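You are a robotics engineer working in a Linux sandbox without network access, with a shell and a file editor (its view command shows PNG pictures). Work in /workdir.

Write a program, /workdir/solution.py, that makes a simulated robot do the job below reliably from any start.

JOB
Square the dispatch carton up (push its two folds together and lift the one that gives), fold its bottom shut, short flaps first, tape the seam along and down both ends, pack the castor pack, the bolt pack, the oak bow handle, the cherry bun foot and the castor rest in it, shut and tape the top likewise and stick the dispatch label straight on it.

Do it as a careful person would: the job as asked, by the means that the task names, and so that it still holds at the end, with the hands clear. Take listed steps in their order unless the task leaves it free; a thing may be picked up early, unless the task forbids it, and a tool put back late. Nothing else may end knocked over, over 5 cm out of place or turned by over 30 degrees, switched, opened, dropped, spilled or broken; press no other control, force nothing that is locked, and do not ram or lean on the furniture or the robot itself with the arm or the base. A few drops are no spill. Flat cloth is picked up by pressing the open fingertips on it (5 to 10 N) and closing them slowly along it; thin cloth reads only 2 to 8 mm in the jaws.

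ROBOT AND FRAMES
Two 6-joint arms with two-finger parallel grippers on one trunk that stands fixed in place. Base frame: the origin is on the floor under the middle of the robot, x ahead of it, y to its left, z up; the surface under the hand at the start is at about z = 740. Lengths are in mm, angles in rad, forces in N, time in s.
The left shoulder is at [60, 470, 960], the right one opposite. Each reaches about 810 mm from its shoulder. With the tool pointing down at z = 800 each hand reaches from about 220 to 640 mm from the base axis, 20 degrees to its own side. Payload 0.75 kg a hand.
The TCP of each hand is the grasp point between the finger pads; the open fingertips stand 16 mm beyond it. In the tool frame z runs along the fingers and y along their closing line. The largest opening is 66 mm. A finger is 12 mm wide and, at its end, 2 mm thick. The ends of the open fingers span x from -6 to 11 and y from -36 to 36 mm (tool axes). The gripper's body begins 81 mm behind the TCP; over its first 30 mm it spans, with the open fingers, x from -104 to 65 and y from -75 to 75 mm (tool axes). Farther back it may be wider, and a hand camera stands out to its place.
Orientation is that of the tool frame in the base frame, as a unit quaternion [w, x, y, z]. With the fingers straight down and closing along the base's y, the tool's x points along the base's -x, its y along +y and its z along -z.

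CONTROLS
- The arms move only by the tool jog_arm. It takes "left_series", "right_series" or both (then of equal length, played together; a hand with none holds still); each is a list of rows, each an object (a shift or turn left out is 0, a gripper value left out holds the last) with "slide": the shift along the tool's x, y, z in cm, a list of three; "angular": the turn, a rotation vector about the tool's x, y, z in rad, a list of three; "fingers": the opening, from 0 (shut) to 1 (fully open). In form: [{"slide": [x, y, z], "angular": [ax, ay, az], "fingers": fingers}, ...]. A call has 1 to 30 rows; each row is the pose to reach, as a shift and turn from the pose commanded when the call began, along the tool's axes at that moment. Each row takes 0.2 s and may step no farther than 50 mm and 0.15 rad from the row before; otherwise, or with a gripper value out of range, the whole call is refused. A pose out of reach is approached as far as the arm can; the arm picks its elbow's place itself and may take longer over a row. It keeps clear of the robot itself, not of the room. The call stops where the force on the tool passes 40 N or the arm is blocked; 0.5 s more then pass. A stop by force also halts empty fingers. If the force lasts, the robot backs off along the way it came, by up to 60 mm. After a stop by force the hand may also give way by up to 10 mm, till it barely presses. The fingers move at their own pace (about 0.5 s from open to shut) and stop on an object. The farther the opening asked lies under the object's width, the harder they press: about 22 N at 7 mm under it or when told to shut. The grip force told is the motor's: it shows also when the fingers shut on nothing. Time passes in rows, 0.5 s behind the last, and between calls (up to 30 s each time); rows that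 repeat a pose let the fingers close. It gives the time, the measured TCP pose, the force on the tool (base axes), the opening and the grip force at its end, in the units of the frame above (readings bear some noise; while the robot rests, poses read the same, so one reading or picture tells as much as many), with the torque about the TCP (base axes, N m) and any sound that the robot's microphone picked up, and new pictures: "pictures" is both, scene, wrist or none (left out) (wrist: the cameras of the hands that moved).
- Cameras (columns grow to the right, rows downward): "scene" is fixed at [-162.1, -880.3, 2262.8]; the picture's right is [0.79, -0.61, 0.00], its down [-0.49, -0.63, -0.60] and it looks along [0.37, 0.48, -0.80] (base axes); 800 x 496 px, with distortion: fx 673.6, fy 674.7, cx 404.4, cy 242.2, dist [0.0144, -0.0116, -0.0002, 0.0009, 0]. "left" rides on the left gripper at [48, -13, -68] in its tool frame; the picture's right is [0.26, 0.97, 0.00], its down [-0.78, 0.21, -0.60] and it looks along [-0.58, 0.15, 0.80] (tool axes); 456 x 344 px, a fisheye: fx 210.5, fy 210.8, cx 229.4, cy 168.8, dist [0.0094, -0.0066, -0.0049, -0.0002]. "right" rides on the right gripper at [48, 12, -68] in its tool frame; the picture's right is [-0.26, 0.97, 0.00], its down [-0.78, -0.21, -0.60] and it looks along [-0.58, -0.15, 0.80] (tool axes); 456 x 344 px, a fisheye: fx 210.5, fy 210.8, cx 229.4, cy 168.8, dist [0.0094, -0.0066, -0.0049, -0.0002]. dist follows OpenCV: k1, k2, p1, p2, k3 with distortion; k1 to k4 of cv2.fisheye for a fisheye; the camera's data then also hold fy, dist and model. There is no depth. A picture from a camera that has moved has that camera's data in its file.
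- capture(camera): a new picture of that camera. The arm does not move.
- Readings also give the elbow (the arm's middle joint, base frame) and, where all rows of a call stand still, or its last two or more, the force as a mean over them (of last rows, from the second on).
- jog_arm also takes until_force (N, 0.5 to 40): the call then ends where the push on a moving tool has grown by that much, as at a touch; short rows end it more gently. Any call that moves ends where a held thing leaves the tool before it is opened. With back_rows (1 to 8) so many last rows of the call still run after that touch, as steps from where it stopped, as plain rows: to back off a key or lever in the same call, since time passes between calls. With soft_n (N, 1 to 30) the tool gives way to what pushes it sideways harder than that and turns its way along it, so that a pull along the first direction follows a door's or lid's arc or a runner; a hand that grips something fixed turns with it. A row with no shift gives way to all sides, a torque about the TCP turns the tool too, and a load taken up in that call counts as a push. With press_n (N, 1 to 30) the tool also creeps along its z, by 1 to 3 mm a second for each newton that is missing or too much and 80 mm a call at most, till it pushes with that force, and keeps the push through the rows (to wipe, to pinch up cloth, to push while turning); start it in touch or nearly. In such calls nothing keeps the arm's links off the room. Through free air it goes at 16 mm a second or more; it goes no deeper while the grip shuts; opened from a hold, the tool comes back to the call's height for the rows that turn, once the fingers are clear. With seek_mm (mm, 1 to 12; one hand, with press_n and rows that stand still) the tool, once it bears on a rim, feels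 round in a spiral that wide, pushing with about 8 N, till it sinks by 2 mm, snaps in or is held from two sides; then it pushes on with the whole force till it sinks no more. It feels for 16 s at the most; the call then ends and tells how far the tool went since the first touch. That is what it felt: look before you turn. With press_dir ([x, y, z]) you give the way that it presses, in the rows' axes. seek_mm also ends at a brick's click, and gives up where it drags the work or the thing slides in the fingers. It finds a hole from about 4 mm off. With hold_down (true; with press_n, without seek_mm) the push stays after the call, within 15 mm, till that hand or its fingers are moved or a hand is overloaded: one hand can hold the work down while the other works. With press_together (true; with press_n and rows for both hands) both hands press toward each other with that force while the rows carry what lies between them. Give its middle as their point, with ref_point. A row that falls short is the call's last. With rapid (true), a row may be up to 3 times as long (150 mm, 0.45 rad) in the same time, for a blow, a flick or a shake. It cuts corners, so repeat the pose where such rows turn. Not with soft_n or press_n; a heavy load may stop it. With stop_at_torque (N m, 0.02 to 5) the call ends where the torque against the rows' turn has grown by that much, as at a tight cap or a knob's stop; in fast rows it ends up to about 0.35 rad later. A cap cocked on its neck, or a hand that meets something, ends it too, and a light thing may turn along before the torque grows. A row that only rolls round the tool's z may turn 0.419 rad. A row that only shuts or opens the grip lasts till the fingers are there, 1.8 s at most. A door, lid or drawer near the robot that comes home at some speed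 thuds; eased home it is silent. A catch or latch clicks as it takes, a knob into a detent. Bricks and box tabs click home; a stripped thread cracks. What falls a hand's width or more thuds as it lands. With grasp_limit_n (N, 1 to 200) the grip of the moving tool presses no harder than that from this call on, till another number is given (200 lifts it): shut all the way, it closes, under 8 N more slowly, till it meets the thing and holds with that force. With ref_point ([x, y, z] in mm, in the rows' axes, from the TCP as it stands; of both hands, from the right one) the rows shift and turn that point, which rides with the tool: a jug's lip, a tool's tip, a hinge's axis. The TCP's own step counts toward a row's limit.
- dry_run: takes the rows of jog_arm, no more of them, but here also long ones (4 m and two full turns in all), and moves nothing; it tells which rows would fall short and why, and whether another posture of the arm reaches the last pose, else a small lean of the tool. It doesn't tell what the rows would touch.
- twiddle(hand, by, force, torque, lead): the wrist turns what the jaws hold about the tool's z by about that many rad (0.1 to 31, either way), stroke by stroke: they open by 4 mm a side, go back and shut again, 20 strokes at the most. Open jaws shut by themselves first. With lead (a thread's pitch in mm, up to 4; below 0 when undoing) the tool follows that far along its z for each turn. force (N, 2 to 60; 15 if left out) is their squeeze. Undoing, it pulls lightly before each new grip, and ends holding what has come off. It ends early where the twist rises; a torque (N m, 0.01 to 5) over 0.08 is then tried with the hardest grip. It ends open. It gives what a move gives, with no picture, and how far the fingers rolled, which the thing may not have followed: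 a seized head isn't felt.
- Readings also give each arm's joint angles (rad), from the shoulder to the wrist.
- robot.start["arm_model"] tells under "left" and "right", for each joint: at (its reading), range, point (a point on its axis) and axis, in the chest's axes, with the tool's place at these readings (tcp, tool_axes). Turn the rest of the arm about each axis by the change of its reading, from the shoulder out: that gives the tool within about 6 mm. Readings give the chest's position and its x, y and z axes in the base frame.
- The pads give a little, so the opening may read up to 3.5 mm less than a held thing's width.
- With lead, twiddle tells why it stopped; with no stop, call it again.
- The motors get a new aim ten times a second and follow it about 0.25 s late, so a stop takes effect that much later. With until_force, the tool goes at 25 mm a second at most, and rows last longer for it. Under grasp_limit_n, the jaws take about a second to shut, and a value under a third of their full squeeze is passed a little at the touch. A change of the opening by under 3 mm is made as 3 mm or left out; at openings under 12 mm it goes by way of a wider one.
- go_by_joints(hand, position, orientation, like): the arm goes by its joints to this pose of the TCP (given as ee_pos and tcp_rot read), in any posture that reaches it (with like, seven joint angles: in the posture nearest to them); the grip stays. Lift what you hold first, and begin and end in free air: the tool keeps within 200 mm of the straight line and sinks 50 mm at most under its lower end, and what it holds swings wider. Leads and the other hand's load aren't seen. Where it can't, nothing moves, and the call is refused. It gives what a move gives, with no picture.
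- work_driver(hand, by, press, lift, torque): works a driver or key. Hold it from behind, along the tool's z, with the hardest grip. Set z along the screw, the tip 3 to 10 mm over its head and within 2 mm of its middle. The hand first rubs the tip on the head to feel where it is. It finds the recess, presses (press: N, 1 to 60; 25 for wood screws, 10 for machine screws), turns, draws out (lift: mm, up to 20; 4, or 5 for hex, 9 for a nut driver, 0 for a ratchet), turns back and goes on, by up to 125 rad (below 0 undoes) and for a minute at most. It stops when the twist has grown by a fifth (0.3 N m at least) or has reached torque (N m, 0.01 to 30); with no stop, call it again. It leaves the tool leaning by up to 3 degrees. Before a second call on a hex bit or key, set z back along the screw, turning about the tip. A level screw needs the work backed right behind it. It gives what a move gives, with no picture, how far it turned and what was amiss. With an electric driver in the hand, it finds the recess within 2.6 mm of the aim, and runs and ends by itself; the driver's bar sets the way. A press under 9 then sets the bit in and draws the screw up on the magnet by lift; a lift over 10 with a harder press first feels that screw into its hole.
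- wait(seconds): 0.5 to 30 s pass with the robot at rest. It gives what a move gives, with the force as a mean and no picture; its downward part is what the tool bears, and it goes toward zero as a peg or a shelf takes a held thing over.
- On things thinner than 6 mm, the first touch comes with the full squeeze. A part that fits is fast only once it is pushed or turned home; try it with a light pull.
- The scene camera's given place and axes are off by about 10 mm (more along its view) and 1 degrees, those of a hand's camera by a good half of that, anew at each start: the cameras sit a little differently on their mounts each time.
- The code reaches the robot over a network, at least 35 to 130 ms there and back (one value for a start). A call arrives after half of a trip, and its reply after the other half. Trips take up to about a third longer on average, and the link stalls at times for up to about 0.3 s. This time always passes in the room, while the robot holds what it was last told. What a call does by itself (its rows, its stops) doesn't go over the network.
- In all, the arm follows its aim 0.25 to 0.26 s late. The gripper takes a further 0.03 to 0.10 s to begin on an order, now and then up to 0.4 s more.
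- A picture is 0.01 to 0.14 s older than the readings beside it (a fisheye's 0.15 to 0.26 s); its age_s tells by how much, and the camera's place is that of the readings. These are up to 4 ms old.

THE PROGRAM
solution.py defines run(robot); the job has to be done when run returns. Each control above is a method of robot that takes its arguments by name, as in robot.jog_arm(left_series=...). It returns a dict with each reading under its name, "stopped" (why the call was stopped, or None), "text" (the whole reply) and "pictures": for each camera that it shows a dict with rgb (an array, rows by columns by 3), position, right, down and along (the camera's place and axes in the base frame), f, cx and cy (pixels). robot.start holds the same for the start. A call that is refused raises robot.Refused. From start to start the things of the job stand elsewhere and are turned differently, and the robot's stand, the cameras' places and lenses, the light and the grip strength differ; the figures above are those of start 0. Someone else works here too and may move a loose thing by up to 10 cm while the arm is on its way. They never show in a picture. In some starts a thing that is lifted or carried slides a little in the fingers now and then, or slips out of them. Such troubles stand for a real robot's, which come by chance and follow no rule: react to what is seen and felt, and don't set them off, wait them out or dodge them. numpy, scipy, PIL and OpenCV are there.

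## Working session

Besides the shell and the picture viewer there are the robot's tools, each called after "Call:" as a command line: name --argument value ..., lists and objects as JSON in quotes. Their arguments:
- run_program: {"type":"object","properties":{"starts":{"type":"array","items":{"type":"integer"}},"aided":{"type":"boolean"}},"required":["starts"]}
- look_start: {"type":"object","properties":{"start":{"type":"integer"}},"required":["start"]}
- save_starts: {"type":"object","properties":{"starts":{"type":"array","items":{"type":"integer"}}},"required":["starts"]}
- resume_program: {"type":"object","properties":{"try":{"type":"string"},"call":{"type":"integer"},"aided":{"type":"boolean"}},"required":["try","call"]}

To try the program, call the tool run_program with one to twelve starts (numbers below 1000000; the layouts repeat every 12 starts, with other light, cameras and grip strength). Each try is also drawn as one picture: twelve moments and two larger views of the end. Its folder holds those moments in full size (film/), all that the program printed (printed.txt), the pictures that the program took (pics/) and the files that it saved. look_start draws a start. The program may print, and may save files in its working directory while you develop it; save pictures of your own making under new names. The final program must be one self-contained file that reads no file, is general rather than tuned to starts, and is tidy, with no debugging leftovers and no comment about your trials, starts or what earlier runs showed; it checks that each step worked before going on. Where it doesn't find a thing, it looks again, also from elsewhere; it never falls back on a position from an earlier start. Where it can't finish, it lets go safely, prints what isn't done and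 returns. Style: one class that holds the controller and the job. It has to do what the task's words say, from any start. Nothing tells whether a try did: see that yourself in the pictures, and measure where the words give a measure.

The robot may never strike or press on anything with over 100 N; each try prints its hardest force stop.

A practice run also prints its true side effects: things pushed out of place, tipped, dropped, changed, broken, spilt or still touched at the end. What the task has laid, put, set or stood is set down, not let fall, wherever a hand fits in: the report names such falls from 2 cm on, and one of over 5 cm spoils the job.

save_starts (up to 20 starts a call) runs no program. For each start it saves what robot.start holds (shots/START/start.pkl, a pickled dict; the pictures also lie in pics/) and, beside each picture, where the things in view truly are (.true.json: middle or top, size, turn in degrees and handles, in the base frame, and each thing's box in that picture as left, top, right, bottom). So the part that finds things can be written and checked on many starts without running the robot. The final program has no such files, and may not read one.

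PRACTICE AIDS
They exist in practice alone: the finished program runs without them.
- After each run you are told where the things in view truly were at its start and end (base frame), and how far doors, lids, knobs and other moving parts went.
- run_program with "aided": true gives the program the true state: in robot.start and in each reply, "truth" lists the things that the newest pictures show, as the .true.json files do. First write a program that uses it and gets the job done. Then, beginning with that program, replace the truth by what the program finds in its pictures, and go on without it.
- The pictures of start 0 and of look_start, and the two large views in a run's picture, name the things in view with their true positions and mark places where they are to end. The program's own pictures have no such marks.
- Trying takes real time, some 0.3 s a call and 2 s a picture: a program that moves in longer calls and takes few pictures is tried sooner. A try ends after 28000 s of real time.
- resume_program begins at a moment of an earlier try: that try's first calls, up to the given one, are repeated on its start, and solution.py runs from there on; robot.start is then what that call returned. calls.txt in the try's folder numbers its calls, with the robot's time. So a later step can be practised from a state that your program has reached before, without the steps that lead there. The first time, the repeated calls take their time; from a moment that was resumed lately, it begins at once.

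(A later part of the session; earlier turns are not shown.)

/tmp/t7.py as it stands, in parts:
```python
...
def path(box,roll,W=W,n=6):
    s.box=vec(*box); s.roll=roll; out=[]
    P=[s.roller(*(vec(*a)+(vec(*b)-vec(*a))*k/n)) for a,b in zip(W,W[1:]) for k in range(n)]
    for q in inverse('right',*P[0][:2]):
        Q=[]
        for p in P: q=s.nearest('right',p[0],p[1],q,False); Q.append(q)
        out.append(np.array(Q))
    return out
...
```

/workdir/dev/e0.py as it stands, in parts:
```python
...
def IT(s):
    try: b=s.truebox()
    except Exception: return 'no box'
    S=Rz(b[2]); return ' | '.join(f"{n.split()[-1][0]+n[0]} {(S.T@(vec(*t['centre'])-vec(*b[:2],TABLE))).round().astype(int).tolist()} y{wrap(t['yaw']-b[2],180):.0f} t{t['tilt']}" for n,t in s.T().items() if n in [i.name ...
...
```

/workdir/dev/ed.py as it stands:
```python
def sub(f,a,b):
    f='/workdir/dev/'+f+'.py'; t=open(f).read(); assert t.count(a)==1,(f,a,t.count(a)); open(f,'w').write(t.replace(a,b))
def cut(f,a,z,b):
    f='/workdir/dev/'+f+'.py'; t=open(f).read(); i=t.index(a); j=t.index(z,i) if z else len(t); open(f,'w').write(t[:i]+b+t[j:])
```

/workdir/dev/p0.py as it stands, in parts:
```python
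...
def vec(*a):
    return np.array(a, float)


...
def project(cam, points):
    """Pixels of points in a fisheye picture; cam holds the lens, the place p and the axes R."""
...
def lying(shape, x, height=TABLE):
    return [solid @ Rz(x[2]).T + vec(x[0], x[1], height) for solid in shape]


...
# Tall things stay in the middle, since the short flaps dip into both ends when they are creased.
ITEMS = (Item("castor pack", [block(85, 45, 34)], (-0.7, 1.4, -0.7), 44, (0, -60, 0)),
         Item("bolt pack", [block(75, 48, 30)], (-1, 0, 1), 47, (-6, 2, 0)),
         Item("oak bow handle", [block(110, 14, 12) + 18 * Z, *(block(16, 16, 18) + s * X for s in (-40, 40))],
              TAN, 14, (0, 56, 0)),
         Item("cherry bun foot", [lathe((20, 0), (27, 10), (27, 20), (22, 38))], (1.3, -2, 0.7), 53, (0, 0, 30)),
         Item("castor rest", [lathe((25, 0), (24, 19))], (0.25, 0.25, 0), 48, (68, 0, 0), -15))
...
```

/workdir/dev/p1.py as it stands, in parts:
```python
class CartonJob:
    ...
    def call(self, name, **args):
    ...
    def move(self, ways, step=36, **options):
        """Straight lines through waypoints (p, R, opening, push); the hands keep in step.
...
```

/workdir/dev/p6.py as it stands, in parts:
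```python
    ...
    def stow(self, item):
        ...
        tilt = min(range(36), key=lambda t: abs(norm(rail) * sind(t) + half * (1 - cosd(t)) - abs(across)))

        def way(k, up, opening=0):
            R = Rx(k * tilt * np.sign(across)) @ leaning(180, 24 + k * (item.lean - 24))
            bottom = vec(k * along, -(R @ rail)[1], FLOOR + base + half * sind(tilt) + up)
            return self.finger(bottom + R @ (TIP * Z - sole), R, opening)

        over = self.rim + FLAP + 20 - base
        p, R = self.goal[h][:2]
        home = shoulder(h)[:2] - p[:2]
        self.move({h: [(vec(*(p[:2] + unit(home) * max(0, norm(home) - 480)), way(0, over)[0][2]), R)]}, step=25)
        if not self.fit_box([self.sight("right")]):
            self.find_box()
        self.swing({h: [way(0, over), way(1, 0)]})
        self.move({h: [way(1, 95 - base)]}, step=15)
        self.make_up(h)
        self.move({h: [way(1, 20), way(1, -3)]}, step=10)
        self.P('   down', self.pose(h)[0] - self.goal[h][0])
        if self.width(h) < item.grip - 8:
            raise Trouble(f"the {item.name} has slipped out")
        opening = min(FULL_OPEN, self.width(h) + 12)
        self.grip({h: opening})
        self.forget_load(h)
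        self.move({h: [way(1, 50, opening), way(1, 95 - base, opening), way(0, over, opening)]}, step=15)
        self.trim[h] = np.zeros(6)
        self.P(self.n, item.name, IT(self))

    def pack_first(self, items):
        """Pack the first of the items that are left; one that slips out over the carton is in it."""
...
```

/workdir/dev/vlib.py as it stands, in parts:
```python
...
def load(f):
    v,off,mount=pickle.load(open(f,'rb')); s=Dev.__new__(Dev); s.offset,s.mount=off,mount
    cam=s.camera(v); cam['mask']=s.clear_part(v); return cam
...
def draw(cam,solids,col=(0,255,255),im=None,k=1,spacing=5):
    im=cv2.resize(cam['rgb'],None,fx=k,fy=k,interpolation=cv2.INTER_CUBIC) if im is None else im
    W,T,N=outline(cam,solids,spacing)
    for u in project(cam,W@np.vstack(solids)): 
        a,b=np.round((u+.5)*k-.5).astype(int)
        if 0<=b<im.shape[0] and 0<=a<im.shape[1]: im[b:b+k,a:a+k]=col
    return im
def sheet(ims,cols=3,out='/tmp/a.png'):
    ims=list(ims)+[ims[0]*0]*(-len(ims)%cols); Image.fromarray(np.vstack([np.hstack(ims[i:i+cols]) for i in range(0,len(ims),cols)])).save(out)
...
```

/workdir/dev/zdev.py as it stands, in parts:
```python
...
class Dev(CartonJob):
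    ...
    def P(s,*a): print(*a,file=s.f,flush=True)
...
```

```bash
cd /workdir && cat dev/p1.py
```

```text
class CartonJob:
    """The controller of both arms and the job that they do."""

    def __init__(self, robot):
        self.robot = robot
        self.now = dict(robot.start)
        self.offset = {h: np.zeros(6) for h in HANDS}     # joint zeros, rad
        self.mount = {h: np.zeros(6) for h in HANDS}      # camera mount errors, mm and mrad
        self.lead = {h: np.zeros(6) for h in HANDS}       # friction that is being made up for
        self.trim = {h: np.zeros(6) for h in HANDS}
        self.load = {h: None for h in HANDS}              # weight in N and its place in the tool
        self.carried = {h: [] for h in HANDS}             # outline of the load, in the tool
        self.contact = {h: np.zeros(3) for h in HANDS}    # where in the tool a push acts
        self.box = vec(440, -40, 90)                      # x, y and heading of the carton's seam
        self.rack = 0.0                                   # by how much it is out of square
        self.roll = None                                  # about the seam; 0 is upright, None flat
        self.bends = np.zeros((2, 2))                     # bottom and top: short and long flaps
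        self.former = None                                # roll and bends before an unchecked step
        self.flat = None                                  # the carton's pose while it is flat
        self.gun = self.gun_grip = None                   # the gun's roller in the tool, and its seat
        self.gun_rest = self.gun_park = None              # poses: where it belongs, where it waits
        self.label_roll = 0                               # of the hand that holds the label
        self.label_laid = False
        self.spots = {}                                   # where the items were last seen
        self.heard = []                                   # the sounds so far
        self.flaws = []                                   # what has not been done properly
        self.lens, self.sent, self.plan, self.goal = {}, {}, {}, {}
        for h in HANDS:
            (p, R), picture = self.read_pose(h), robot.start["pictures"][h]
            u, _, w = np.linalg.svd(R.T @ vec(picture["right"], picture["down"], picture["along"]).T)
            self.lens[h] = R.T @ (vec(*picture["position"]) - p), u @ w
            self.take_as_is(h)
        self.init_job()

    # ------------------------------------------------------------ readings

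    def read_pose(self, h):
        w, x, y, z = self.now[h + "_tcp_rot"]
        return vec(*self.now[h + "_ee_pos"]), Rotation.from_quat([x, y, z, w]).as_matrix()

    def read_joints(self, h):
        told = np.delete(vec(*self.now[h + "_joint angles"]), 2)
        return self.nearest(h, *self.read_pose(h), told, strict=False)

    def joints(self, h):
        q = self.read_joints(h)
        return q + self.offset[h] + FLEX * forward(h, q)[3]

    def pose(self, h):
        """Where the TCP truly is."""
        return forward(h, self.joints(h))[:2]

    def tip(self, h):
        p, R = self.pose(h)
        return p + TIP * R[:, 2]

    def width(self, h):
        return float(self.now[h + "_grip_width"])

    def force(self, h):
        return vec(*self.now[h + "_force"])

    def holds(self, h):
        return len(self.carried[h]) > 0

    def forget_load(self, h):
        self.load[h], self.carried[h], self.contact[h] = None, [], np.zeros(3)

    def on_box(self, point):
        """A point in the standing carton's frame: along the seam, across it and over the rim."""
        return Rz(-self.box[2]) @ (point - vec(*self.box[:2], TABLE + self.rim))

    @property
    def rim(self):
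        """Height of the standing carton's upper flaps when they are shut."""
        return CENTRE_HEIGHT[self.roll] + 51

    @property
    def upper(self):
        """Which end of the standing carton is up: 0 the bottom, 1 the top."""
        return int(self.roll == 0)

    @property
    def solids(self):
        return carton(np.r_[self.box, self.rack], self.roll, self.bends)

    @property
    def bulk(self):
        """Half length, half width and height of the room that the carton takes."""
        if self.roll is None:
            return np.zeros(3)
        return np.abs((np.vstack(self.solids) - vec(*self.box[:2], TABLE)) @ Rz(self.box[2])).max(0)

    # ------------------------------------------------------------ motion

    @staticmethod
    def nearest(h, p, R, q, strict=True):
        found = [q + wrap(k - q, 2 * np.pi) for k in inverse(h, p, R)]
        if found:
            return min(found, key=lambda k: np.abs(k - q).sum())
        if strict:
            raise Trouble(f"the {h} hand cannot reach {np.round(p)}")
        return q

    def take_as_is(self, h):
        """After a stop the robot holds the measured pose: plan on from there."""
        q = self.read_joints(h)
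        self.sent[h] = forward(h, q - SAG * forward(h, q)[3])[:2]
        self.plan[h] = self.joints(h)
        opening = self.goal[h][2] if h in self.goal else FULL_OPEN
        self.goal[h] = (*self.pose(h), opening, np.zeros(3))
        self.lead[h] = np.zeros(6)

    def command(self, h, q, push):
        """The pose to ask for so that the soft joints come to q and the tool pushes so."""
        _, R, J, weight = forward(h, q)
        self.lead[h] = np.clip(self.lead[h] + 3 * (q - self.plan[h]), -FRICTION, FRICTION)
        self.plan[h] = q
        wrench = np.r_[push, np.cross(R @ self.contact[h], push) / 1000]
        if self.load[h]:
            newton, place = self.load[h]
            wrench = wrench + newton * np.r_[Z, np.cross(R @ place, Z) / 1000]
        q = q - self.offset[h] - (FLEX + SAG) * weight + J.T @ wrench / STIFFNESS
        q = np.clip(q + self.lead[h] + self.trim[h], JOINT_LOW + 0.02, JOINT_HIGH - 0.02)
        return forward(h, q)[:2]

    def call(self, name, **args):
        try:
            reply = getattr(self.robot, name)(**args)
        except self.robot.Refused as refusal:
            raise Trouble(f"a move was refused: {refusal}") from refusal
        self.now.update(reply)
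        self.heard += (reply.get("heard") or "").split(", ")
        return reply

    def play(self, paths, hold=0, **options):
        """Run rows (p, R, opening, push) of true poses."""
        count = max(len(path) for path in paths.values()) + hold
        solved = {}
        for h, path in paths.items():
            q, solved[h] = self.plan[h], []
            for way in path + path[-1:] * (count - len(path)):
                q = self.nearest(h, way[0], way[1], q)
                if joint_margin(q - self.offset[h]) < -0.03:
                    raise Trouble(f"the {h} arm cannot turn far enough at {np.round(way[0])}")
                solved[h].append((q, way))
        rows = {h: [] for h in paths}
        last = {h: self.sent[h] for h in paths}
        for k in range(count):
            poses = {h: self.command(h, solved[h][k][0], solved[h][k][1][3]) for h in paths}
            n = max(self.steps(last[h], poses[h], 49, 0.148) for h in paths)
            for h in paths:
                self.goal[h] = solved[h][k][1]
                rows[h] += [(*self.between(last[h], poses[h], (i + 1) / n), self.goal[h][2])
                            for i in range(n)]
            last = poses
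        for k in range(0, len(next(iter(rows.values()))), 30):
            series = {}
            for h in paths:
                p0, R0 = self.sent[h]
                series[h + "_series"] = [
                    {"slide": (R0.T @ (p - p0) / 10).tolist(), "angular": rotvec(R0.T @ R).tolist(),
                     "fingers": float(np.clip(g / FULL_OPEN, 0, 1))} for p, R, g in rows[h][k:k + 30]]
            reply = self.call("jog_arm", **series, **options)
            for h in paths:
                self.sent[h] = rows[h][k:k + 30][-1][:2]
            if reply["stopped"] or "out of reach" in reply["text"]:
                for h in paths:
                    self.take_as_is(h)
                    if f"({h} hand): the held thing left" in reply["text"]:
                        self.forget_load(h)
                raise Trouble(f"a move ended early: {reply['stopped'] or 'the arm fell short'}")
        for h in paths:
            self.plan[h] = self.nearest(h, *self.goal[h][:2], self.joints(h))

    @staticmethod
    def steps(a, b, shift, turn):
        return max(1, int(np.ceil(max(norm(b[0] - a[0]) / shift, norm(rotvec(b[1] @ a[1].T)) / turn))))

    @staticmethod
    def between(a, b, k):
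        return a[0] + k * (b[0] - a[0]), rot(k * rotvec(b[1] @ a[1].T)) @ a[1]

    def move(self, ways, step=36, **options):
        """Straight lines through waypoints (p, R, opening, push); the hands keep in step.
        An opening that is left out stays as it is, a push that is left out is none."""
        paths, last = {h: [] for h in ways}, {h: self.goal[h] for h in ways}
        for k in range(max(len(w) for w in ways.values())):
            ahead = {}
            for h, w in ways.items():
                p, R, g, push = (*w[min(k, len(w) - 1)], None, None)[:4]
                ahead[h] = (vec(*p), R, last[h][2] if g is None else g,
                            np.zeros(3) if push is None else vec(*push))
            n = max(max(self.steps(last[h], ahead[h], step, min(0.12, step / 150)),
                        int(norm(ahead[h][3] - last[h][3]) * 2 / step)) for h in ways)
            for h, (_, _, g, push) in ahead.items():
                paths[h] += [(*self.between(last[h], ahead[h], i / n), g,
                              last[h][3] + (push - last[h][3]) * i / n) for i in range(1, n + 1)]
            last = ahead
        return self.play(paths, **options)

    def give(self, h, way, direction):
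        """By how many mm a newton along a direction pushes the hand from a pose."""
        J = forward(h, self.nearest(h, *way[:2], self.plan[h], strict=False))[2][:3]
        return 1000 * norm(J / STIFFNESS @ J.T @ direction)

    def make_up(self, h, along=(1, 1, 0)):
        """Add what the hand has fallen short of its goal to all further commands."""
        miss = (self.goal[h][0] - self.pose(h)[0]) * along / 1000
        self.trim[h] += np.linalg.lstsq(forward(h, self.plan[h])[2], np.r_[miss, 0, 0, 0], rcond=0.02)[0]

    def posture(self, h, ways):
        """How well the arm can run through poses, the joint angles to begin with, and how far
        the joints then stay from their limits."""
        best, route = (-10.0, None, -9.0), ways[:1]
        for a, b in zip(ways, ways[1:]):
            n = self.steps(a, b, 60, 0.2)
            route += [self.between(a, b, k / n) for k in range(1, n + 1)]
        for first in inverse(h, *ways[0][:2]):
            q, margin = first, 0.25
            for way in route:
                reached = self.nearest(h, way[0], way[1], q, strict=False)
                margin, q = min(margin, joint_margin(reached - self.offset[h]) - 9 * (reached is q)), reached
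            merit = margin - 0.3 * (margin < 0) - 0.03 * np.abs(first - self.plan[h]).max() - 0.02 * abs(first[3])
            best = max(best, (merit, first, margin), key=lambda b: b[0])
        return best

    def clearance(self, h, postures):
        """How far a hand and what it carries stay from the carton and the things on the table."""
        shape = np.vstack([HAND_OUTLINE, *self.carried[h]])
        points = np.vstack([p + shape @ R.T for p, R, _, _ in (forward(h, q) for q in postures)])
        return min(gap(points, self.box, self.bulk), points[:, 2].min() - TABLE - 65)

    def swing(self, ways, hold=0, tries=3):
        """Go through free air, along lines of the joints that arch over what is in the way,
        to each hand's first waypoint, in the posture that suits the further ones."""
        arcs, n = {}, 1
        for h, way in ways.items():
            start, end = self.plan[h], self.posture(h, way)[1]
            if end is None or joint_margin(end - self.offset[h]) < -0.03:
                raise Trouble(f"the {h} hand cannot reach {np.round(way[0][0])}")
            wanted = min(25, self.clearance(h, (start, end)) - 3)
            for arch in np.arange(0, 0.61, 0.1):
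                def arc(k, start=start, end=end, arch=arch):
                    return start + (end - start) * k - vec(0, arch, 0, 0, 0, 0) * np.sin(np.pi * k)
                if self.clearance(h, map(arc, np.linspace(0, 1, 16))) > wanted:
                    break
            probe = [forward(h, arc(k / 8)) for k in range(9)]
            n = max(n, int(np.abs(end - start).max() / 0.2) + 1,
                    *(-(-self.steps(a, b, 44 / 20, 0.135 / 20) * 8 // 20) for a, b in zip(probe, probe[1:])))
            arcs[h] = arc, (*way[0], self.goal[h][2])[2]
        try:
            self.play({h: [(*forward(h, arc(k / n))[:2], opening, np.zeros(3)) for k in range(1, n + 1)]
                       for h, (arc, opening) in arcs.items()}, hold)
        except Trouble:
            # Rows can stall where a wrist is straight; a joint move gets through there.
            if not tries or self.now["stopped"] or min(abs(self.plan[h][4]) for h in ways) > 0.25:
                raise
            for h, (arc, _) in arcs.items():
                self.jump(h, self.plan[h], arc(1)[4])
            self.swing(ways, hold, tries - 1)

    def jump(self, h, q, side=0):
        """The robot's own joint move, which also makes the commanded pose known. A wrist that is
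        nearly straight is bent, to the given side."""
        if abs(q[4]) < 0.25:
            q = np.r_[q[:4], np.copysign(0.3, side or q[4]), q[5]]
        p, R = self.command(h, q, np.zeros(3))
        x, y, z, w = Rotation.from_matrix(R).as_quat().tolist()
        reply = self.call("go_by_joints", hand=h, position=p.tolist(), orientation=[w, x, y, z],
                          like=np.insert(q, 2, 0).tolist())
        self.sent[h], self.goal[h] = (p, R), (*forward(h, q)[:2], self.goal[h][2], np.zeros(3))
        if reply["stopped"]:
            self.take_as_is(h)

    def draw_back(self):
        """Raise both hands out of whatever they are at."""
        for _ in range(3):
            paths = {}
            for h in HANDS:
                self.trim[h] = np.zeros(6)
                self.plan[h] = q = self.joints(h)
                paths[h] = [(*forward(h, q)[:2], self.goal[h][2], np.zeros(3))] * 2
                while paths[h][-1][0][2] < 1090 and len(paths[h]) < 30:
                    p, R, *rest = paths[h][-1]
                    up = self.nearest(h, p + 20 * Z, R, q, strict=False)
                    straight = joint_margin(up) > 0.05 and 0 < np.abs(up - q).max() < 0.2
                    q = up if straight else q - vec(0, 0.05, 0, 0, 0, 0)
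                    paths[h].append((*forward(h, q)[:2], *rest))
            with suppress(Trouble):
                self.play(paths)
                break
        for h in HANDS:
            with suppress(Trouble):
                self.jump(h, self.joints(h))

    def insist(self, step, *args, tries=3):
        """Do a step; where it goes wrong, draw back and begin it anew."""
        for left in reversed(range(tries)):
            try:
                return step(*args)
            except Trouble as trouble:
                self.P('  !!', step.__name__, trouble)
                self.draw_back()
                if not left:
                    raise
                self.find_box()

    def grip(self, openings, rows=3, **options):
        return self.play({h: [(*self.goal[h][:2], g, self.goal[h][3])] * rows
                          for h, g in openings.items()}, **options)

    # ------------------------------------------------------------ cameras

    def as_view(self, h, picture):
        q = self.read_joints(h)
        return dict({k: picture[k] for k in ("rgb", "f", "fy", "cx", "cy", "dist")},
                    hand=h, q=q + FLEX * forward(h, q)[3], opening=self.width(h), seat=self.lens[h])

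    def look(self, h):
        return self.as_view(h, self.call("capture", camera=h)["pictures"][h])

    def view_pose(self, h, target, eye, head, up=10):
        """Tool pose that has the camera at eye, with target a little over the picture's middle
        and the picture's lower edge toward the heading."""
        place, looks = self.lens[h]
        R = axes(target - eye, Rz(head) @ X) @ Rx(-up) @ looks.T
        return eye - R @ place, R
```

```bash
cd /workdir && grep -nE "bolt pack pc|^\[[0-9]+\] (tumble|shift|seal)" runs/085_start34/log.txt runs/085_start39/log.txt runs/085_start26/log.txt | cut -c1-150; cat dev/e_x.py; cat dev/mk.sh; cat dev/mall; tail -3 dev/resume.txt
```

```text
runs/085_start34/log.txt:17:[60] tumble t=124.7 C[304, -5, 876] y-87 t90 a=86.6 
runs/085_start34/log.txt:22:[78] shift t=175.3 C[360, -142, 876] y-45 t90 a=92 lbo=89 rbo=88 
runs/085_start34/log.txt:71:[155] seal t=302.1 C[357, -146, 876] y-46 t90 a=91.7 babo=90 fbo=90 lbo=90 rbo=90 
runs/085_start34/log.txt:73:[164] shift t=320.9 C[308, -8, 876] y-90 t90 a=91.7 babo=90 fbo=90 lbo=90 rbo=90 
runs/085_start34/log.txt:75:[174] tumble t=343.5 C[388, -7, 915] y-89 t180 a=91.7 babo=90 fbo=90 lbo=90 rbo=90 
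runs/085_start34/log.txt:77:[184] tumble t=368.4 C[479, -5, 792] y-88 t90 a=91.7 lbo=90 rbo=90 
runs/085_start34/log.txt:87:212 bolt pack pc [-1, -63, 24] y0 t0 | pb [-9, 1, 21] y-1 t3
runs/085_start34/log.txt:113:[283] shift t=593.6 C[478, -16, 792] y-43 t90 a=91.7 lbo=90 lt=81 rt=88 
runs/085_start39/log.txt:16:[60] tumble t=121.1 C[306, -8, 876] y-87 t90 a=85.7 
runs/085_start39/log.txt:21:[78] shift t=168.2 C[357, -144, 876] y-43 t90 a=87.7 lbo=89 rbo=89 
runs/085_start39/log.txt:70:[157] seal t=288.7 C[356, -148, 876] y-43 t90 a=88.4 babo=90 fbo=90 lbo=90 rbo=90 
runs/085_start39/log.txt:72:[166] shift t=307.3 C[307, -8, 876] y-90 t90 a=88.4 babo=90 fbo=90 lbo=90 rbo=90 
runs/085_start39/log.txt:75:[176] tumble t=329.2 C[392, -7, 915] y-89 t180 a=88.4 fbo=90 lbo=90 rbo=90 
runs/085_start39/log.txt:77:[186] tumble t=353.9 C[482, -7, 792] y-90 t90 a=88.5 rbo=90 
runs/085_start39/log.txt:87:214 bolt pack pc [-2, -62, 24] y-1 t0 | pb [-10, 5, 21] y0 t3
runs/085_start39/log.txt:109:[270] shift t=543.4 C[476, -17, 792] y-42 t90 a=88.5 lbo=90 lt=81 rt=88 
runs/085_start26/log.txt:16:[60] tumble t=121.8 C[307, -11, 876] y-87 t90 a=86.5 
runs/085_start26/log.txt:21:[78] shift t=171.1 C[360, -143, 876] y-44 t90 a=87.9 lbo=88 rbo=88 
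runs/085_start26/log.txt:71:[156] seal t=294.0 C[357, -148, 876] y-44 t90 a=89.4 babo=90 fbo=90 lbo=90 rbo=90 
runs/085_start26/log.txt:73:[165] shift t=312.6 C[310, -11, 876] y-90 t90 a=89.4 babo=90 fbo=90 lbo=90 rbo=90 
runs/085_start26/log.txt:76:[175] tumble t=334.8 C[392, -11, 915] y-89 t180 a=89.4 babo=90 fbo=90 lbo=90 rbo=90 
runs/085_start26/log.txt:78:[185] tumble t=359.8 C[482, -9, 792] y-90 t90 a=89.4 lbo=90 rbo=90 
runs/085_start26/log.txt:88:213 bolt pack pc [5, -58, 24] y-6 t0 | pb [-5, 12, 21] y-1 t3
runs/085_start26/log.txt:110:[269] shift t=548.9 C[483, -17, 792] y-44 t90 a=89.4 lbo=90 lt=88 rt=88 
runs/085_start26/log.txt:160:[346] seal t=672.5 C[480, -19, 792] y-43 t90 a=89.4 bat=90 ft=90 lt=90 rt=90 
def exp(s):
    h='left'; p,R=s.goal[h][:2]
    s.grip({h:0},6,grasp_limit_n=8)
    s.P(s.n,s.now['t'],s.width(h),s.now['left_finger_force'])
    for k in range(1,16):
        try: s.move({h:[(p+min(k,11)*20*Z,R)]},step=25)
        except Trouble as t: s.P('!!',t)
        t=s.truth['cherry bun foot']; q,C=s.read_pose(h)
        s.P(s.n,s.now['t'],q,C.T@(vec(*t['centre'])-q),t['centre'],t['tilt'],s.width(h),s.now['left_finger_force'])
        if s.width(h)<5: break
#!/bin/bash
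cd /workdir/dev; cat p?.py e0.py ${1:-e.py} zdev.py > ../solution.py; python3 -m py_compile ../solution.py && echo ok
#!/bin/bash
cd /workdir; for k in ${@:-0 1 2 3 4 5 6 7 8 9 10 11}; do echo -n "$k "; python3 dev/mock.py $k | tail -1; done
/workdir/runs/081_start31/snaps/131.pkl
/workdir/runs/081_start23/snaps/293.pkl
/workdir/runs/081_start23/snaps/291.pkl
```

```bash
cd /workdir && dev/sum runs/085_start24 runs/085_start33 runs/085_start23 runs/085_start31 runs/085_start26 runs/085_start35 | cut -c1-220
```

```text
== runs/085_start24: The carton is packed, taped and labelled.
 MOVED 46 carton [427.0, -81.0, 742.0] [418.0, -101.0, 742.0]
 >> 88 stopped in row 11 (right hand): the held thing left the tool; the commanded pose is now the measured one
 !! g a move ended early: stopped in row 11 (right hand): the held thing left the tool; the commanded pose is now the measured one
 !! the oak bow handle was not gripped properly
 item 294 castor r [321 360.6 0 ] q0.59 err [-3 -3.4] -41.0
304 castor rest pc [3, -59, 24] y-3 t0 | pb [-4, 5, 21] y0 t3 | ho [2, 58, 22] y-1 t0 | fc [6, -1, 54] y27 t3 | rc [63, 2, 17] y63 t0
 fit 345 [413.4 -88.6 135.9 -0.5] q0.46 err [-5.1 -3.1 0.9] [0 -1.1 -0.1] [0.4 0.6 -0.3]
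 fit 400 [414.8 -90.7 135.3 -2.9] q0.58 err [-5.2 -3.2 0.3] [0.3 0.4 0.4] [-3.2 -4.1 -3.1]
 fit 400 [415.6 -90.9 135.3 -1.8] q0.39 err [-4.4 -3.4 0.3] [0.3 -0.1 0.4] [-1.5 2.1 -0.7]
 !! bare
 fit 460 [418.7 -97 136 -2.9] q0.57 err [-4.8 -3 -0 ] [0.4 1 0.6] [-3.3 -5.7 3.5]
 fit 460 [418.7 -97 136 -2.9] q0.57 err [-4.8 -3 -0 ] [0.4 1 0.6] [-3.3 -5.7 3.5]
real 1468 s, sim 921 s
== runs/085_start33: The carton is packed, taped and labelled.
 MOVED 46 carton [479.0, -82.0, 742.0] [478.0, -95.0, 742.0]
 fit 60 [424.3 -18.2 91.4 -2.5] q0.32 err [28.3 -9.7 -0.6] [-14.3 -21.3 -0.5] [0.1 0.6 1 ]
 fit 99 [411.9 -91.6 132.3 3.2] q0.46 err [-9.6 -3.1 -1.7] [-2.6 -2 1.4] [1.9 1.7 1.3]
 >> 145 stopped in row 9 (right hand): the arm was blocked; the commanded pose is now the measured one
 !! return_gun a move ended early: stopped in row 9 (right hand): the arm was blocked; the commanded pose is now the measured one
274 castor rest pc [-1, -60, 24] y-5 t0 | pb [-5, 3, 20] y-3 t3 | ho [5, 53, 22] y-1 t0 | fc [1, -1, 54] y-51 t3 | rc [67, -2, 17] y-52 t0
 fit 315 [412.5 -88.4 135 1.1] q0.46 err [-8.5 -4.4 0 ] [-0.1 -0.6 0.1] [1.1 0.6 -0.6]
 fit 370 [412.9 -87.7 134.2 0.3] q0.50 err [-8.6 -3.7 -0.8] [0.4 -0.7 0.7] [-0.1 0.3 -0.3]
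real 1200 s, sim 802 s
== runs/085_start23: The carton is packed, taped and labelled.
 fit 151 [412.4 -87.2 134.9 0.3] q0.57 err [-8.6 1.3 0.9] [-1.5 -1.6 -0.2] [1.7 0.1 -0.9]
 item 191 castor p [680.9 346.8 28.8] q0.57 err [-3.1 4.8] 0.8
256 castor rest pc [8, -60, 23] y-4 t3 | pb [-9, 5, 21] y-1 t3 | ho [1, 60, 22] y0 t0 | fc [0, 0, 54] y9 t3 | rc [60, 3, 17] y-6 t0
 fit 297 [410 -87.4 135.3 -0.8] q0.43 err [-9 -0.4 0.3] [-0 -0.1 -0 ] [0.8 0.1 -0.3]
 fit 349 [412 -88.7 135.2 -1.3] q0.45 err [-8 -0.7 0.2] [-0 -0.4 0.3] [0.6 1.2 -0.8]
real 1149 s, sim 758 s
== runs/085_start31: The carton is packed, taped and labelled.
 fit 60 [435.1 -7 90.5 4.3] q0.33 err [42.6 2.5 -1.5] [-6 -2.8 -3.9] [-0.7 1.7 2.2]
249 castor rest pc [1, -62, 24] y0 t0 | pb [-5, 1, 21] y0 t3 | ho [0, 60, 22] y0 t0 | fc [1, -1, 54] y-89 t3 | rc [63, -1, 17] y30 t0
 fit 340 [414.7 -94.6 137.2 -1.3] q0.46 err [-0.8 -2.1 -0.8] [1.4 -1.5 0.3] [9 0.7 -5.1]
real 1113 s, sim 734 s
== runs/085_start26: The carton is packed, taped and labelled.
249 castor rest pc [5, -58, 24] y-6 t0 | pb [-3, 9, 20] y-2 t3 | ho [-2, 68, 22] y-1 t0 | fc [1, 6, 54] y-10 t3 | rc [64, 6, 17] y-20 t0
 fit 290 [415.8 -81.4 137.1 -0.6] q0.48 err [-4.2 1.1 0.1] [0.7 -0.1 0.3] [-0.7 -0.1 -0.3]
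 fit 341 [416.9 -81.6 136.7 -0.7] q0.47 err [-4.1 1.4 -0.3] [1.3 -0.5 0.7] [-0.9 -0.3 -0.6]
real 1193 s, sim 738 s
== runs/085_start35: The carton is packed, taped and labelled.
256 castor rest pc [3, -62, 24] y-1 t0 | pb [-8, 5, 21] y-1 t3 | ho [4, 61, 22] y-1 t0 | fc [0, 1, 54] y9 t3 | rc [66, -1, 17] y-8 t0
 fit 297 [412.5 -89.1 135.9 -1.4] q0.46 err [-8.5 -0.6 0.9] [-0.2 -0.3 -0.1] [1.2 0.3 -0.5]
 fit 348 [413.3 -88.2 135.2 -2.3] q0.49 err [-7.7 0.3 0.2] [0.6 -0.8 0.5] [-0.1 0.4 -0.4]
real 1126 s, sim 743 s
```

```bash
cd /workdir && python3 - <<'E'
import sys; sys.path.insert(0,'/workdir/dev')
from ed import *
sub('p0','TAN, 14, (0, 56, 0))','TAN, 14, (-3, 68, 0))')
sub('p0','44, (0, -60, 0))','44, (-2, -60, 0))')
sub('p0','53, (0, 0, 30))','53, (-1, 0, 30))')
sub('p6','''        self.move({h: [way(1, 50, opening), way(1, 95 - base, opening), way(0, over, opening)]}, step=15)
''','''        p, R = self.goal[h][:2]
        self.move({h: [(p - 24 * R[:, 2], R), way(1, 50, opening), way(1, 95 - base, opening), way(0, over, opening)]},
                  step=15)
''')
E
cat > dev/e_x.py <<'E'
def exp(s):
    s.pack_first(ITEMS[2:]); s.call('capture',camera='scene'); s.P(IT(s))
E
sh dev/mk.sh e_x.py; python3 dev/mock.py runs/085_start34 212 | tail -2;  python3 dev/mock.py runs/085_start39 214 | tail -2; python3 dev/mock.py runs/085_start26 213 | tail -2; sed -n 85,100p runs/085_start34/log.txt | cut -c1-200; grep -n -B3 -A8 "not gripped" runs/085_start24/log.txt | cut -c1-200
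```

```text
ok
real 0 s, sim 460 s
real 0 s, sim 443 s
real 0 s, sim 447 s
   fit 207 [394.7 -14.5  91.9  -0. ] q0.87 err [ 2.7 -8.5 -0.1]
   down [-1.5 -3.5  2. ]
212 bolt pack pc [-1, -63, 24] y0 t0 | pb [-9, 1, 21] y-1 t3
   item 214 oak bow  [435.6 219.2   7.8] q0.70 err [ 6.6 -4.8] 0.8
   grip 0.0 18.0 [ 2.1 -0.5 -0.5]
  !! the oak bow handle was not gripped properly
   fit 223 [395.6 -13.8  91.7   1.2] q0.84 err [ 1.6 -8.3 -0.3] [-1.2  0.  -0.9] [1.1 0.2 0.8]
   item 229 oak bow  [509.7 261.6   6.2] q0.70 err [13.7 -5.4] 0.2
   grip 15.5 5.9 [1.6 0.6 1.1]
   fit 234 [396.8 -12.9  92.5   1.2] q0.84 err [ 2.8 -7.4  0.5]
   down [-0.7 -0.9  8.6]
239 oak bow handle pc [0, -62, 24] y-0 t0 | pb [-9, 1, 21] y-1 t3 | ho [10, 60, 22] y1 t0
   item 241 cherry b [328.3 218.8   0. ] q0.90 err [ 3.3 -6.2] -90.0
   grip 52.2 6.9 [-4.2  1.1 -2.6]
   fit 246 [400.8 -16.1  92.1   1.1] q0.88 err [ 1.8 -8.1  0.1]
   down [-0.7 -2.9  0.9]
98-244 bolt pack pc [2, -60, 24] y-3 t0 | pb [-5, 6, 21] y0 t3
99-   item 246 oak bow  [420.6 279.7 104.4] q0.86 err [-2.4 -5.3] 0.4
100-   grip 0.0 0.1 [ 2.4 -2.7  1. ]
101:  !! the oak bow handle was not gripped properly
102-   fit 255 [392.8 -14.   90.9  -0.4] q0.87 err [-3.7 -4.   1.9] [-0.7 -0.4 -0.5] [ 0.8 -0.  -0.2]
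103-   item 263 oak bow  [370.6 239.9 117.7] q0.85 err [-1.4 -4.1] 0.7
104-   grip 15.4 6.8 [-0.3 -1.2 -0. ]
105-   fit 268 [393.6 -14.1  90.6  -1.7] q0.85 err [-2.9 -4.1  1.6]
106-   down [ 2.  -1.3 14.5]
107-273 oak bow handle pc [3, -59, 24] y-3 t0 | pb [-4, 5, 21] y0 t3 | ho [2, 58, 22] y-1 t0
108-pull cherry bun foot False 14 0 25
109-   item 282 cherry b [647.7 290.2   0. ] q0.90 err [-0.3 -2.8] -5.0
```

Call:
resume_program --try "085_start34" --call 212 --aided true

```text
start 34: the program ran to its end; ended at 496 s after 28 calls; force stops 0; side effects: none; picture: runs/086_start34/film.png
truly, at the start (base frame, mm): dispatch carton middle [440.0, 40.0, 742.0], turned -90.0 degrees; castor pack middle [640.0, 226.0, 757.0], turned 125.0 degrees; dispatch carton inside top [395.0, 40.0, 828.0], turned -90.0 degrees; bolt pack middle [482.0, 369.0, 755.0], turned -172.0 degrees; oak bow handle middle [429.0, 223.0, 755.0], turned -171.0 degrees; cherry bun foot middle [325.0, 225.0, 759.0], turned -90.0 degrees; castor rest middle [356.0, 353.0, 749.0], turned -173.0 degrees; dispatch label middle [525.0, -490.0, 815.0], turned -90.0 degrees; dispatch carton front bottom flap middle [346.0, 40.0, 742.0], turned to 0.0 degrees (shut 90.0, open 0.0); dispatch carton back bottom flap middle [346.0, -130.0, 752.0], turned to 0.0 degrees (shut 90.0, open 0.0); dispatch carton left bottom flap middle [350.0, 75.0, 749.0], turned to 0.0 degrees (shut 90.0, open 0.0); dispatch carton back wall middle [440.0, -130.0, 752.0], turned to 178.0 degrees (shut 90.0, open 0.0); dispatch carton left wall middle [440.0, 75.0, 749.0], turned to 2.0 degrees (shut 90.0, open 0.0); dispatch carton left top flap middle [530.0, 75.0, 749.0], turned to 0.0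 degrees (shut 90.0, open 0.0); dispatch carton front top flap middle [534.0, 40.0, 742.0], turned to 0.0 degrees (shut 90.0, open 0.0); dispatch carton back top flap middle [534.0, -130.0, 752.0], turned to 0.0 degrees (shut 90.0, open 0.0)
truly, at the end (base frame, mm): dispatch carton middle [485.0, -7.0, 792.0], turned -87.0 degrees; castor pack middle [460.0, -6.0, 764.0], turned 93.0 degrees; dispatch carton inside top [398.0, -11.0, 748.0], turned -87.0 degrees; bolt pack middle [399.0, -19.0, 761.0], turned 91.0 degrees; oak bow handle middle [357.0, -2.0, 755.0], turned 93.0 degrees; cherry bun foot middle [325.0, 225.0, 759.0], turned -90.0 degrees; castor rest middle [356.0, 353.0, 749.0], turned -173.0 degrees; dispatch carton back top flap middle [312.0, -9.0, 886.0], turned to 1.2 degrees (shut 90.0, open 0.0); dispatch carton front top flap middle [485.0, -7.0, 886.0], turned to -1.2 degrees (shut 90.0, open 0.0); dispatch carton left top flap middle [392.0, 114.0, 882.0], turned to 0.0 degrees (shut 90.0, open 0.0); dispatch carton right top flap middle [403.0, -130.0, 882.0], turned to -0.0 degrees (shut 90.0, open 0.0); dispatch carton back wall middle [311.0, -9.0, 792.0], turned to 88.3 degrees (shut 90.0, open 0.0); dispatch carton left wall middle [392.0, 114.0, 792.0], turned to 91.7 degrees (shut 90.0, open 0.0); dispatch carton right wall middle [403.0, -130.0, 792.0], turned to 91.7 degrees (shut 90.0, open 0.0); dispatch carton front bottom flap middle [441.0, -9.0, 742.0], turned to 90.1 degrees (shut 90.0, open 0.0); dispatch carton back bottom flap middle [354.0, -7.0, 742.0], turned to 90.1 degrees (shut 90.0, open 0.0)
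truly, parts that move: dispatch carton front bottom flap turns from 90 (shut) to 0 (open) degrees: 0 at the start, -1.5 to 90.3 on the way, 90.1 at the end; dispatch carton back bottom flap turns from 90 (shut) to 0 (open) degrees: 0 at the start, -1.5 to 90.3 on the way, 90.1 at the end; dispatch carton left bottom flap turns from 90 (shut) to 0 (open) degrees: 0 at the start, 0 to 147.7 on the way, 89.9 at the end; dispatch carton back wall turns from 90 (shut) to 0 (open) degrees: 178 at the start, 45 to 178 on the way, 88.3 at the end; dispatch carton left wall turns from 90 (shut) to 0 (open) degrees: 2 at the start, 2 to 135 on the way, 91.7 at the end; dispatch carton left top flap turns from 90 (shut) to 0 (open) degrees: 0 at the start, 0 to 0 on the way, 0 at the end; dispatch carton front top flap turns from 90 (shut) to 0 (open) degrees: 0 at the start, -1.2 to 6.3 on the way, -1.2 at the end; dispatch carton back top flap turns from 90 (shut) to 0 (open) degrees: 0 at the start, -0.7 to 6.6 on the way, 1.2 at the end
```

```bash
cd /workdir && cut -c1-200 runs/086_start34/log.txt
```

```text
resumed 212 0.5
   item 214 oak bow  [442.9 220.1   7.4] q0.68 err [13.9 -3.9] 0.4
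   grip 0.0 18.3 [ 6.3 -2.5  0.2]
  !! the oak bow handle was not gripped properly
   fit 223 [396.4 -13.2  92.    1.4] q0.85 err [ 2.4 -7.7 -0. ] [-1.9  0.2 -1.4] [0.3 0.  0.5]
   item 229 oak bow  [517.2 264.5 172.1] q0.71 err [14.2 -7.5] 0.1
   grip 15.5 6.6 [1.8 0.7 1. ]
   fit 234 [396.8 -12.9  92.5   1.4] q0.85 err [ 2.8 -7.4  0.5]
   down [ 3.1 -2.2  6.3]
239 oak bow handle pc [-1, -62, 24] y0 t0 | pb [-11, 0, 21] y-2 t3 | ho [8, 41, 15] y0 t90
pc [-1, -62, 24] y0 t0 | pb [-11, 0, 21] y-2 t3 | ho [8, 41, 15] y0 t90
real 99 s, sim 496 s
```

```bash
cd /workdir && cat dev/vlib.py; ls runs/086_start34/views; sed -n 200,362p dev/p0.py
```

```text
import sys,glob,pickle,time; sys.path.insert(0,'/workdir')
from solution import *
from PIL import Image
def load(f):
    v,off,mount=pickle.load(open(f,'rb')); s=Dev.__new__(Dev); s.offset,s.mount=off,mount
    cam=s.camera(v); cam['mask']=s.clear_part(v); return cam
def truebox(T,head=90):
    if 'carton' not in T: return None
    c=vec(*T['carton']['centre'][:2]); hd=head+wrap(T['carton']['yaw']-head,180); n=(Rz(hd)@Y)[:2]
    if T['carton']['tilt']<20 or T['carton']['tilt']>160: m=c
    elif 'back wall' in T: m=(c+T['back wall']['centre'][:2])/2
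    else:
        w=[vec(*T[k]['centre'][:2]) for k in('left wall','right wall') if k in T]
        if not w: return None
        m=c+86.75*n*np.sign((w[0]-c)@n)
    return vec(*m,hd)
def draw(cam,solids,col=(0,255,255),im=None,k=1,spacing=5):
    im=cv2.resize(cam['rgb'],None,fx=k,fy=k,interpolation=cv2.INTER_CUBIC) if im is None else im
    W,T,N=outline(cam,solids,spacing)
    for u in project(cam,W@np.vstack(solids)): 
        a,b=np.round((u+.5)*k-.5).astype(int)
        if 0<=b<im.shape[0] and 0<=a<im.shape[1]: im[b:b+k,a:a+k]=col
    return im
def sheet(ims,cols=3,out='/tmp/a.png'):
    ims=list(ims)+[ims[0]*0]*(-len(ims)%cols); Image.fromarray(np.vstack([np.hstack(ims[i:i+cols]) for i in range(0,len(ims),cols)])).save(out)
def locate_item(cams,item):
    spots=grid(np.arange(220,800,8),np.arange(40,560,8),[TABLE+item.size[2]])
    model=lambda x:lying(item.shape,x)
    score=np.max([sample(tinted(c['rgb'],item.tint,2)*c['mask'],project(c,spots)) for c in cams],0)
    found=[]
    for _ in range(8):
        k=score.argmax()
        if score[k]<40: break
        x=np.r_[spots[k,:2],0]; score[np.linalg.norm(spots-spots[k],axis=1)<45]=0
        x=search(cams,model,x,item.tint,item.size[0]/2,[0] if item.round else range(0,180,12))
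        found.append(fit(cams,model,x,item.tint,vec(20,20,.1 if item.round else 20),(5,3),4)[::-1])
    return sorted(found,key=lambda f:-f[0])
214_l.pkl
222_l.pkl
223_r.pkl
225_l.pkl
227_l.pkl
229_l.pkl
234_r.pkl

def fill(cam, solids, grow=0):
    """Mask of convex solids, each given by its corners."""
    mask = np.zeros(cam["rgb"].shape[:2], np.uint8)
    k = np.linspace(0, 1, 5)[:, None, None, None]
    for corners in solids:
        corners = np.asarray(corners, float)
        uv = project(cam, corners[None, None] * k + corners[None, :, None] * (1 - k)).reshape(-1, 2)
        cv2.fillConvexPoly(mask, cv2.convexHull(np.round(uv * 8).astype(np.int32)), 1, shift=3)
    return cv2.dilate(mask, np.ones((2 * grow + 1,) * 2, np.uint8)) > 0


def lens_circle(cam):
    v, u = np.indices(cam["rgb"].shape[:2])
    return (np.hypot(u - cam["cx"], v - cam["cy"]) < 1.04 * cam["f"]).astype(float)


def nudged(cam, x):
    """The camera shifted by x[:3] mm and turned by x[3:] mrad."""
    return dict(cam, p=cam["p"] + x[:3], R=rot(x[3:] / 1000) @ cam["R"])


def grid(*ranges):
    return np.stack(np.meshgrid(*ranges, indexing="ij"), -1).reshape(-1, len(ranges))


def contrast(cam, image, mask, P, T, N, step):
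    """Mean fall of the image across edge points; P may hold many guesses at once."""
    u, n = edge_normals(cam, P, T, N)
    a, b = u - step * n, u + step * n
    return ((sample(image, a) - sample(image, b)) * sample(mask, a, 0) * sample(mask, b, 0)).mean(-1)


def resect(cam, image, mask, model, reaches, spread):
    """Camera pose that lays a model's edges on the picture, its information matrix, and the
    share of the edge points in view that agree."""
    P, T, N = model
    x = np.zeros(6)
    for reach in reaches:
        U, n, ok, seen = find_edges(nudged(cam, x), image, mask, P, T, N, reach)
        fit = least_squares(
            lambda x: np.r_[((project(nudged(cam, x), P[ok]) - U[ok]) * n[ok]).sum(1), x / spread * reach / 6],
            x, loss="cauchy", f_scale=reach / 5, max_nfev=15)
        x = fit.x
    J = fit.jac[:-6]
    return nudged(cam, x), J.T @ J, np.sum(np.abs(fit.fun[:-6]) < 1) / max(seen.sum(), 40)


def tinted(rgb, tint, blur=0.6):
    """A picture's channels mixed so that one colour stands out."""
    return gaussian_filter(rgb @ vec(*tint), blur)


def outline(cam, solids, spacing):
    """Points on the silhouette of convex solids: the weights that mix the solids' corners into
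    them, their directions and their outward normals."""
    def seen(points):
        local = (points - cam["p"]) @ facing
        return local[:, :2] / np.maximum(local[:, 2:], 1)

    corners, first, hulls, rows = np.vstack(solids), 0, [], []
    facing = axes(corners.mean(0) - cam["p"], cam["R"][:, 1])
    for solid in solids:
        hull = first + cv2.convexHull(seen(solid).astype(np.float32), returnPoints=False)[:, 0]
        first += len(solid)
        ring = seen(corners[hull])
        out = (np.roll(ring, -1, 0) - ring) @ [[0, -1], [1, 0]]
        out /= np.linalg.norm(out, axis=1, keepdims=True) + 1e-9
        hulls.append((out, (out * ring).sum(1)))
        ahead = spacing / 2
        for a, b, normal in zip(hull, np.roll(hull, -1), out):
            length = norm(corners[b] - corners[a])
            marks = np.arange(ahead, length, spacing)
            rows += [(a, b, mark / length, *normal) for mark in marks]
            ahead += len(marks) * spacing - length
    rows = np.array(rows)
    A, B = np.eye(first)[rows[:, :2].astype(int).T]
    W, N = A + rows[:, 2:3] * (B - A), rows[:, 3:] @ facing[:, :2].T
    free = np.all([(seen(W @ corners + N * step) @ out.T > limit).any(1)
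                   for out, limit in hulls for step in (0.2, 5)], 0)
    T = (B - A) @ corners
    return W[free], (T / np.linalg.norm(T, axis=1, keepdims=True))[free], N[free]


def search(cams, model, x, tint, span, turns):
    """Shift and turn a model (x begins with x, y and turn) till its silhouette roughly fits."""
    shifts = grid(*[np.linspace(-span, span, 13)] * 2, [0])
    images = [tinted(cam["rgb"], tint, 1 + span / 40) for cam in cams]
    best = []
    for turn in turns:
        solids, score = model(x + turn * np.eye(len(x))[2]), 0
        for cam, image in zip(cams, images):
            W, T, N = outline(cam, solids, 6 + span / 5)
            score += contrast(cam, np.minimum(image, 110), cam["mask"], W @ np.vstack(solids) + shifts[:, None],
                              T, N, 2 + span / 15)
        best.append((score.max(), *shifts[score.argmax(), :2], turn))
    return x + np.r_[max(best)[1:], np.zeros(len(x) - 3)]


def fit(cams, model, x, tint, spread, reaches=(8, 4, 3), spacing=7):
    """Parameters that lay a model's silhouette on the pictures, and the share that agrees."""
    images, start = [tinted(cam["rgb"], tint) for cam in cams], x
    for reach in reaches:
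        solids, found, count = model(x), [], 0
        for cam, image in zip(cams, images):
            W, T, N = outline(cam, solids, spacing)
            U, n, ok, seen = find_edges(cam, image, cam["mask"], W @ np.vstack(solids), T, N, reach)
            found.append((cam, W[ok], U[ok], n[ok]))
            count += max(seen.sum(), len(W) / 3)

        def misses(x, found=found):
            corners = np.vstack(model(x))
            return np.concatenate([((project(cam, W @ corners) - U) * n).sum(1) for cam, W, U, n in found])

        x = least_squares(lambda x: np.r_[misses(x), (x - start) / spread], x, loss="cauchy",
                          f_scale=reach / 3, max_nfev=10).x
    slack = [1.2 + 1.5 * cam["f"] / np.linalg.norm(W @ np.vstack(solids) - cam["p"], axis=1) for cam, W, _, _ in found]
    return x, np.sum(np.abs(misses(x)) < np.concatenate(slack)) / count


# ---------------------------------------------------------------- the things

LENGTH, WIDTH, HEIGHT, FLAP, BOARD = 240.0, 170.0, 101.0, 85.0, 3.5
REACH = 136.0                       # from the walls' middle to the edge of a straight flap
CENTRE_HEIGHT = {0: 53.0, 90: 88.5, 180: REACH, 270: 88.5}      # by the roll about the seam
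TAN, RED = (1, 0, -1), (1, -1.5, 0)
VIEWS = ((320, 170, 1130, 0), (300, 170, 1010, -70), (340, 120, 1030, -50), (470, 260, 1020, 5),
         (430, 290, 960, 10), (460, 280, 1000, 85), (290, 240, 1150, 105))     # eye and heading
MIDDLE = vec(390, -10, 90)          # x, y and heading of the seam where the carton is turned over
BENCH = vec(420, -80, 136)          # where it is taped
DESK = vec(417, -69, 135)           # and where it is labelled


def block(a, b, c):
    return grid([-a / 2, a / 2], [-b / 2, b / 2], [0, c])


def lathe(*rings):
    return np.array([(r * cosd(a), r * sind(a), z) for r, z in rings for a in range(0, 360, 15)])


def lying(shape, x, height=TABLE):
    return [solid @ Rz(x[2]).T + vec(x[0], x[1], height) for solid in shape]


class Item(NamedTuple):
    """A thing to pack: its solids, its colour, its width in the fingers, its place in the carton
    (along, across, up from the floor), and the hand's lean that keeps it between the short flaps."""
    name: str
    shape: list
    tint: tuple
    grip: float
    place: tuple
    lean: float = 12

    @property
    def size(self):
        return np.ptp(np.vstack(self.shape), axis=0)

    @property
    def round(self):
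        return self.size[0] < 1.2 * self.size[1]
```

```bash
cd /workdir && cat > /tmp/h.py <<'E'
import sys; sys.path.insert(0,'/workdir/dev')
from vlib import *
it=ITEMS[2]; ims=[]
for f,x in (('runs/086_start34/views/214_l.pkl',vec(442.9,220.1,7.4)),('runs/086_start34/views/229_l.pkl',vec(517.2,264.5,172.1))):
    cam=load(f); t=cam['truth']['oak bow handle']; u=project(cam,vec(*t['centre'])[None])[0]
    im=draw(cam,lying(it.shape,x),k=3); raw=cv2.resize(cam['rgb'],None,fx=3,fy=3,interpolation=cv2.INTER_CUBIC)
    raw[cv2.resize(cam['mask'].astype(float),None,fx=3,fy=3)<.5]//=2
    a,b=(u*3).astype(int)
    for i in (raw,im): ims.append(i[max(0,b-190):max(0,b-190)+380,max(0,a-150):max(0,a-150)+300])
    print(t)
sheet(ims,4)
E
python3 /tmp/h.py; grep -h "item .* oak" runs/07[46]_start*/log.txt runs/08[15]_start*/log.txt | awk '{print}' | cut -c1-90
```

```text
{'name': 'oak bow handle', 'centre': [429.0, 224.0, 755.0], 'size': [110.0, 16.0, 30.0], 'yaw': -173.0, 'tilt': 0, 'foot_top_z': [740.0, 770.0], 't': 439.8}
{'name': 'oak bow handle', 'centre': [503.0, 272.0, 755.0], 'size': [110.0, 16.0, 30.0], 'yaw': 172.0, 'tilt': 0, 'foot_top_z': [740.0, 770.0], 't': 470.9}
   item 206 oak bow  [420.7 282.4 104.3] q0.73 err [-2.3 -2.6] 0.3
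   item 221 oak bow  [461.2 354.1  82.1] q0.70 err [-7.8  1.1] 1.1
   item 206 oak bow  [403.3 366.2  41. ] q0.76 err [-4.7 -9.8] -0.0
   item 211 oak bow  [419.3 259.7  15.9] q0.76 err [ 4.3 -6.3] -0.1
   item 214 oak bow  [433.6 270.5  32.3] q0.78 err [-6.4  3.5] 1.3
   item 215 oak bow  [498.6 429.4 149.6] q0.86 err [-4.4 -2.6] -0.4
   item 222 oak bow  [431.6 222.8   7.5] q0.82 err [ 2.6 -2.2] 0.5
   item 228 oak bow  [441.8 411.7  50.2] q0.79 err [-0.2 -1.3] 0.2
   item 208 oak bow  [537.6 408.5 168.8] q0.81 err [ 4.6 -0.5] -0.2
   item 208 oak bow  [515.8 413.5 144.3] q0.82 err [ 0.8 -1.5] 0.3
   item 214 oak bow  [422.  280.8  83.7] q0.66 err [ -6.  -14.2] 0.7
   item 278 oak bow  [607.  179.6 151.9] q0.81 err [-8.   0.6] 0.9
   item 209 oak bow  [402.6 365.9  41.4] q0.87 err [-5.4 -9.1] 0.4
   item 237 oak bow  [431.1 268.4  32.3] q0.82 err [-8.9  1.4] 1.3
   item 276 oak bow  [419.  260.7  15.9] q0.83 err [ 3.  -5.3] -0.1
   item 289 oak bow  [399.9 216.7  17.1] q0.81 err [ 6.9 -1.3] 0.1
   item 222 oak bow  [607.4 179.6 151.6] q0.82 err [-10.6   2.6] 0.6
   item 246 oak bow  [420.6 279.7 104.4] q0.86 err [-2.4 -5.3] 0.4
   item 263 oak bow  [370.6 239.9 117.7] q0.85 err [-1.4 -4.1] 0.7
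   item 215 oak bow  [422.6 293.4  83.6] q0.87 err [-5.4 -1.6] 0.6
   item 215 oak bow  [296.6 411.3   8.9] q0.72 err [-1.4 -1.7] -0.1
   item 233 oak bow  [499.2 427.3 149.9] q0.89 err [-3.8 -4.7] -0.1
   item 214 oak bow  [435.6 219.2   7.8] q0.70 err [ 6.6 -4.8] 0.8
   item 229 oak bow  [509.7 261.6   6.2] q0.70 err [13.7 -5.4] 0.2
   item 222 oak bow  [609.5 178.8 150.6] q0.89 err [-5.5 -0.2] 0.6
   item 216 oak bow  [541.  407.  168.6] q0.69 err [ 8. -2.] -0.4
```

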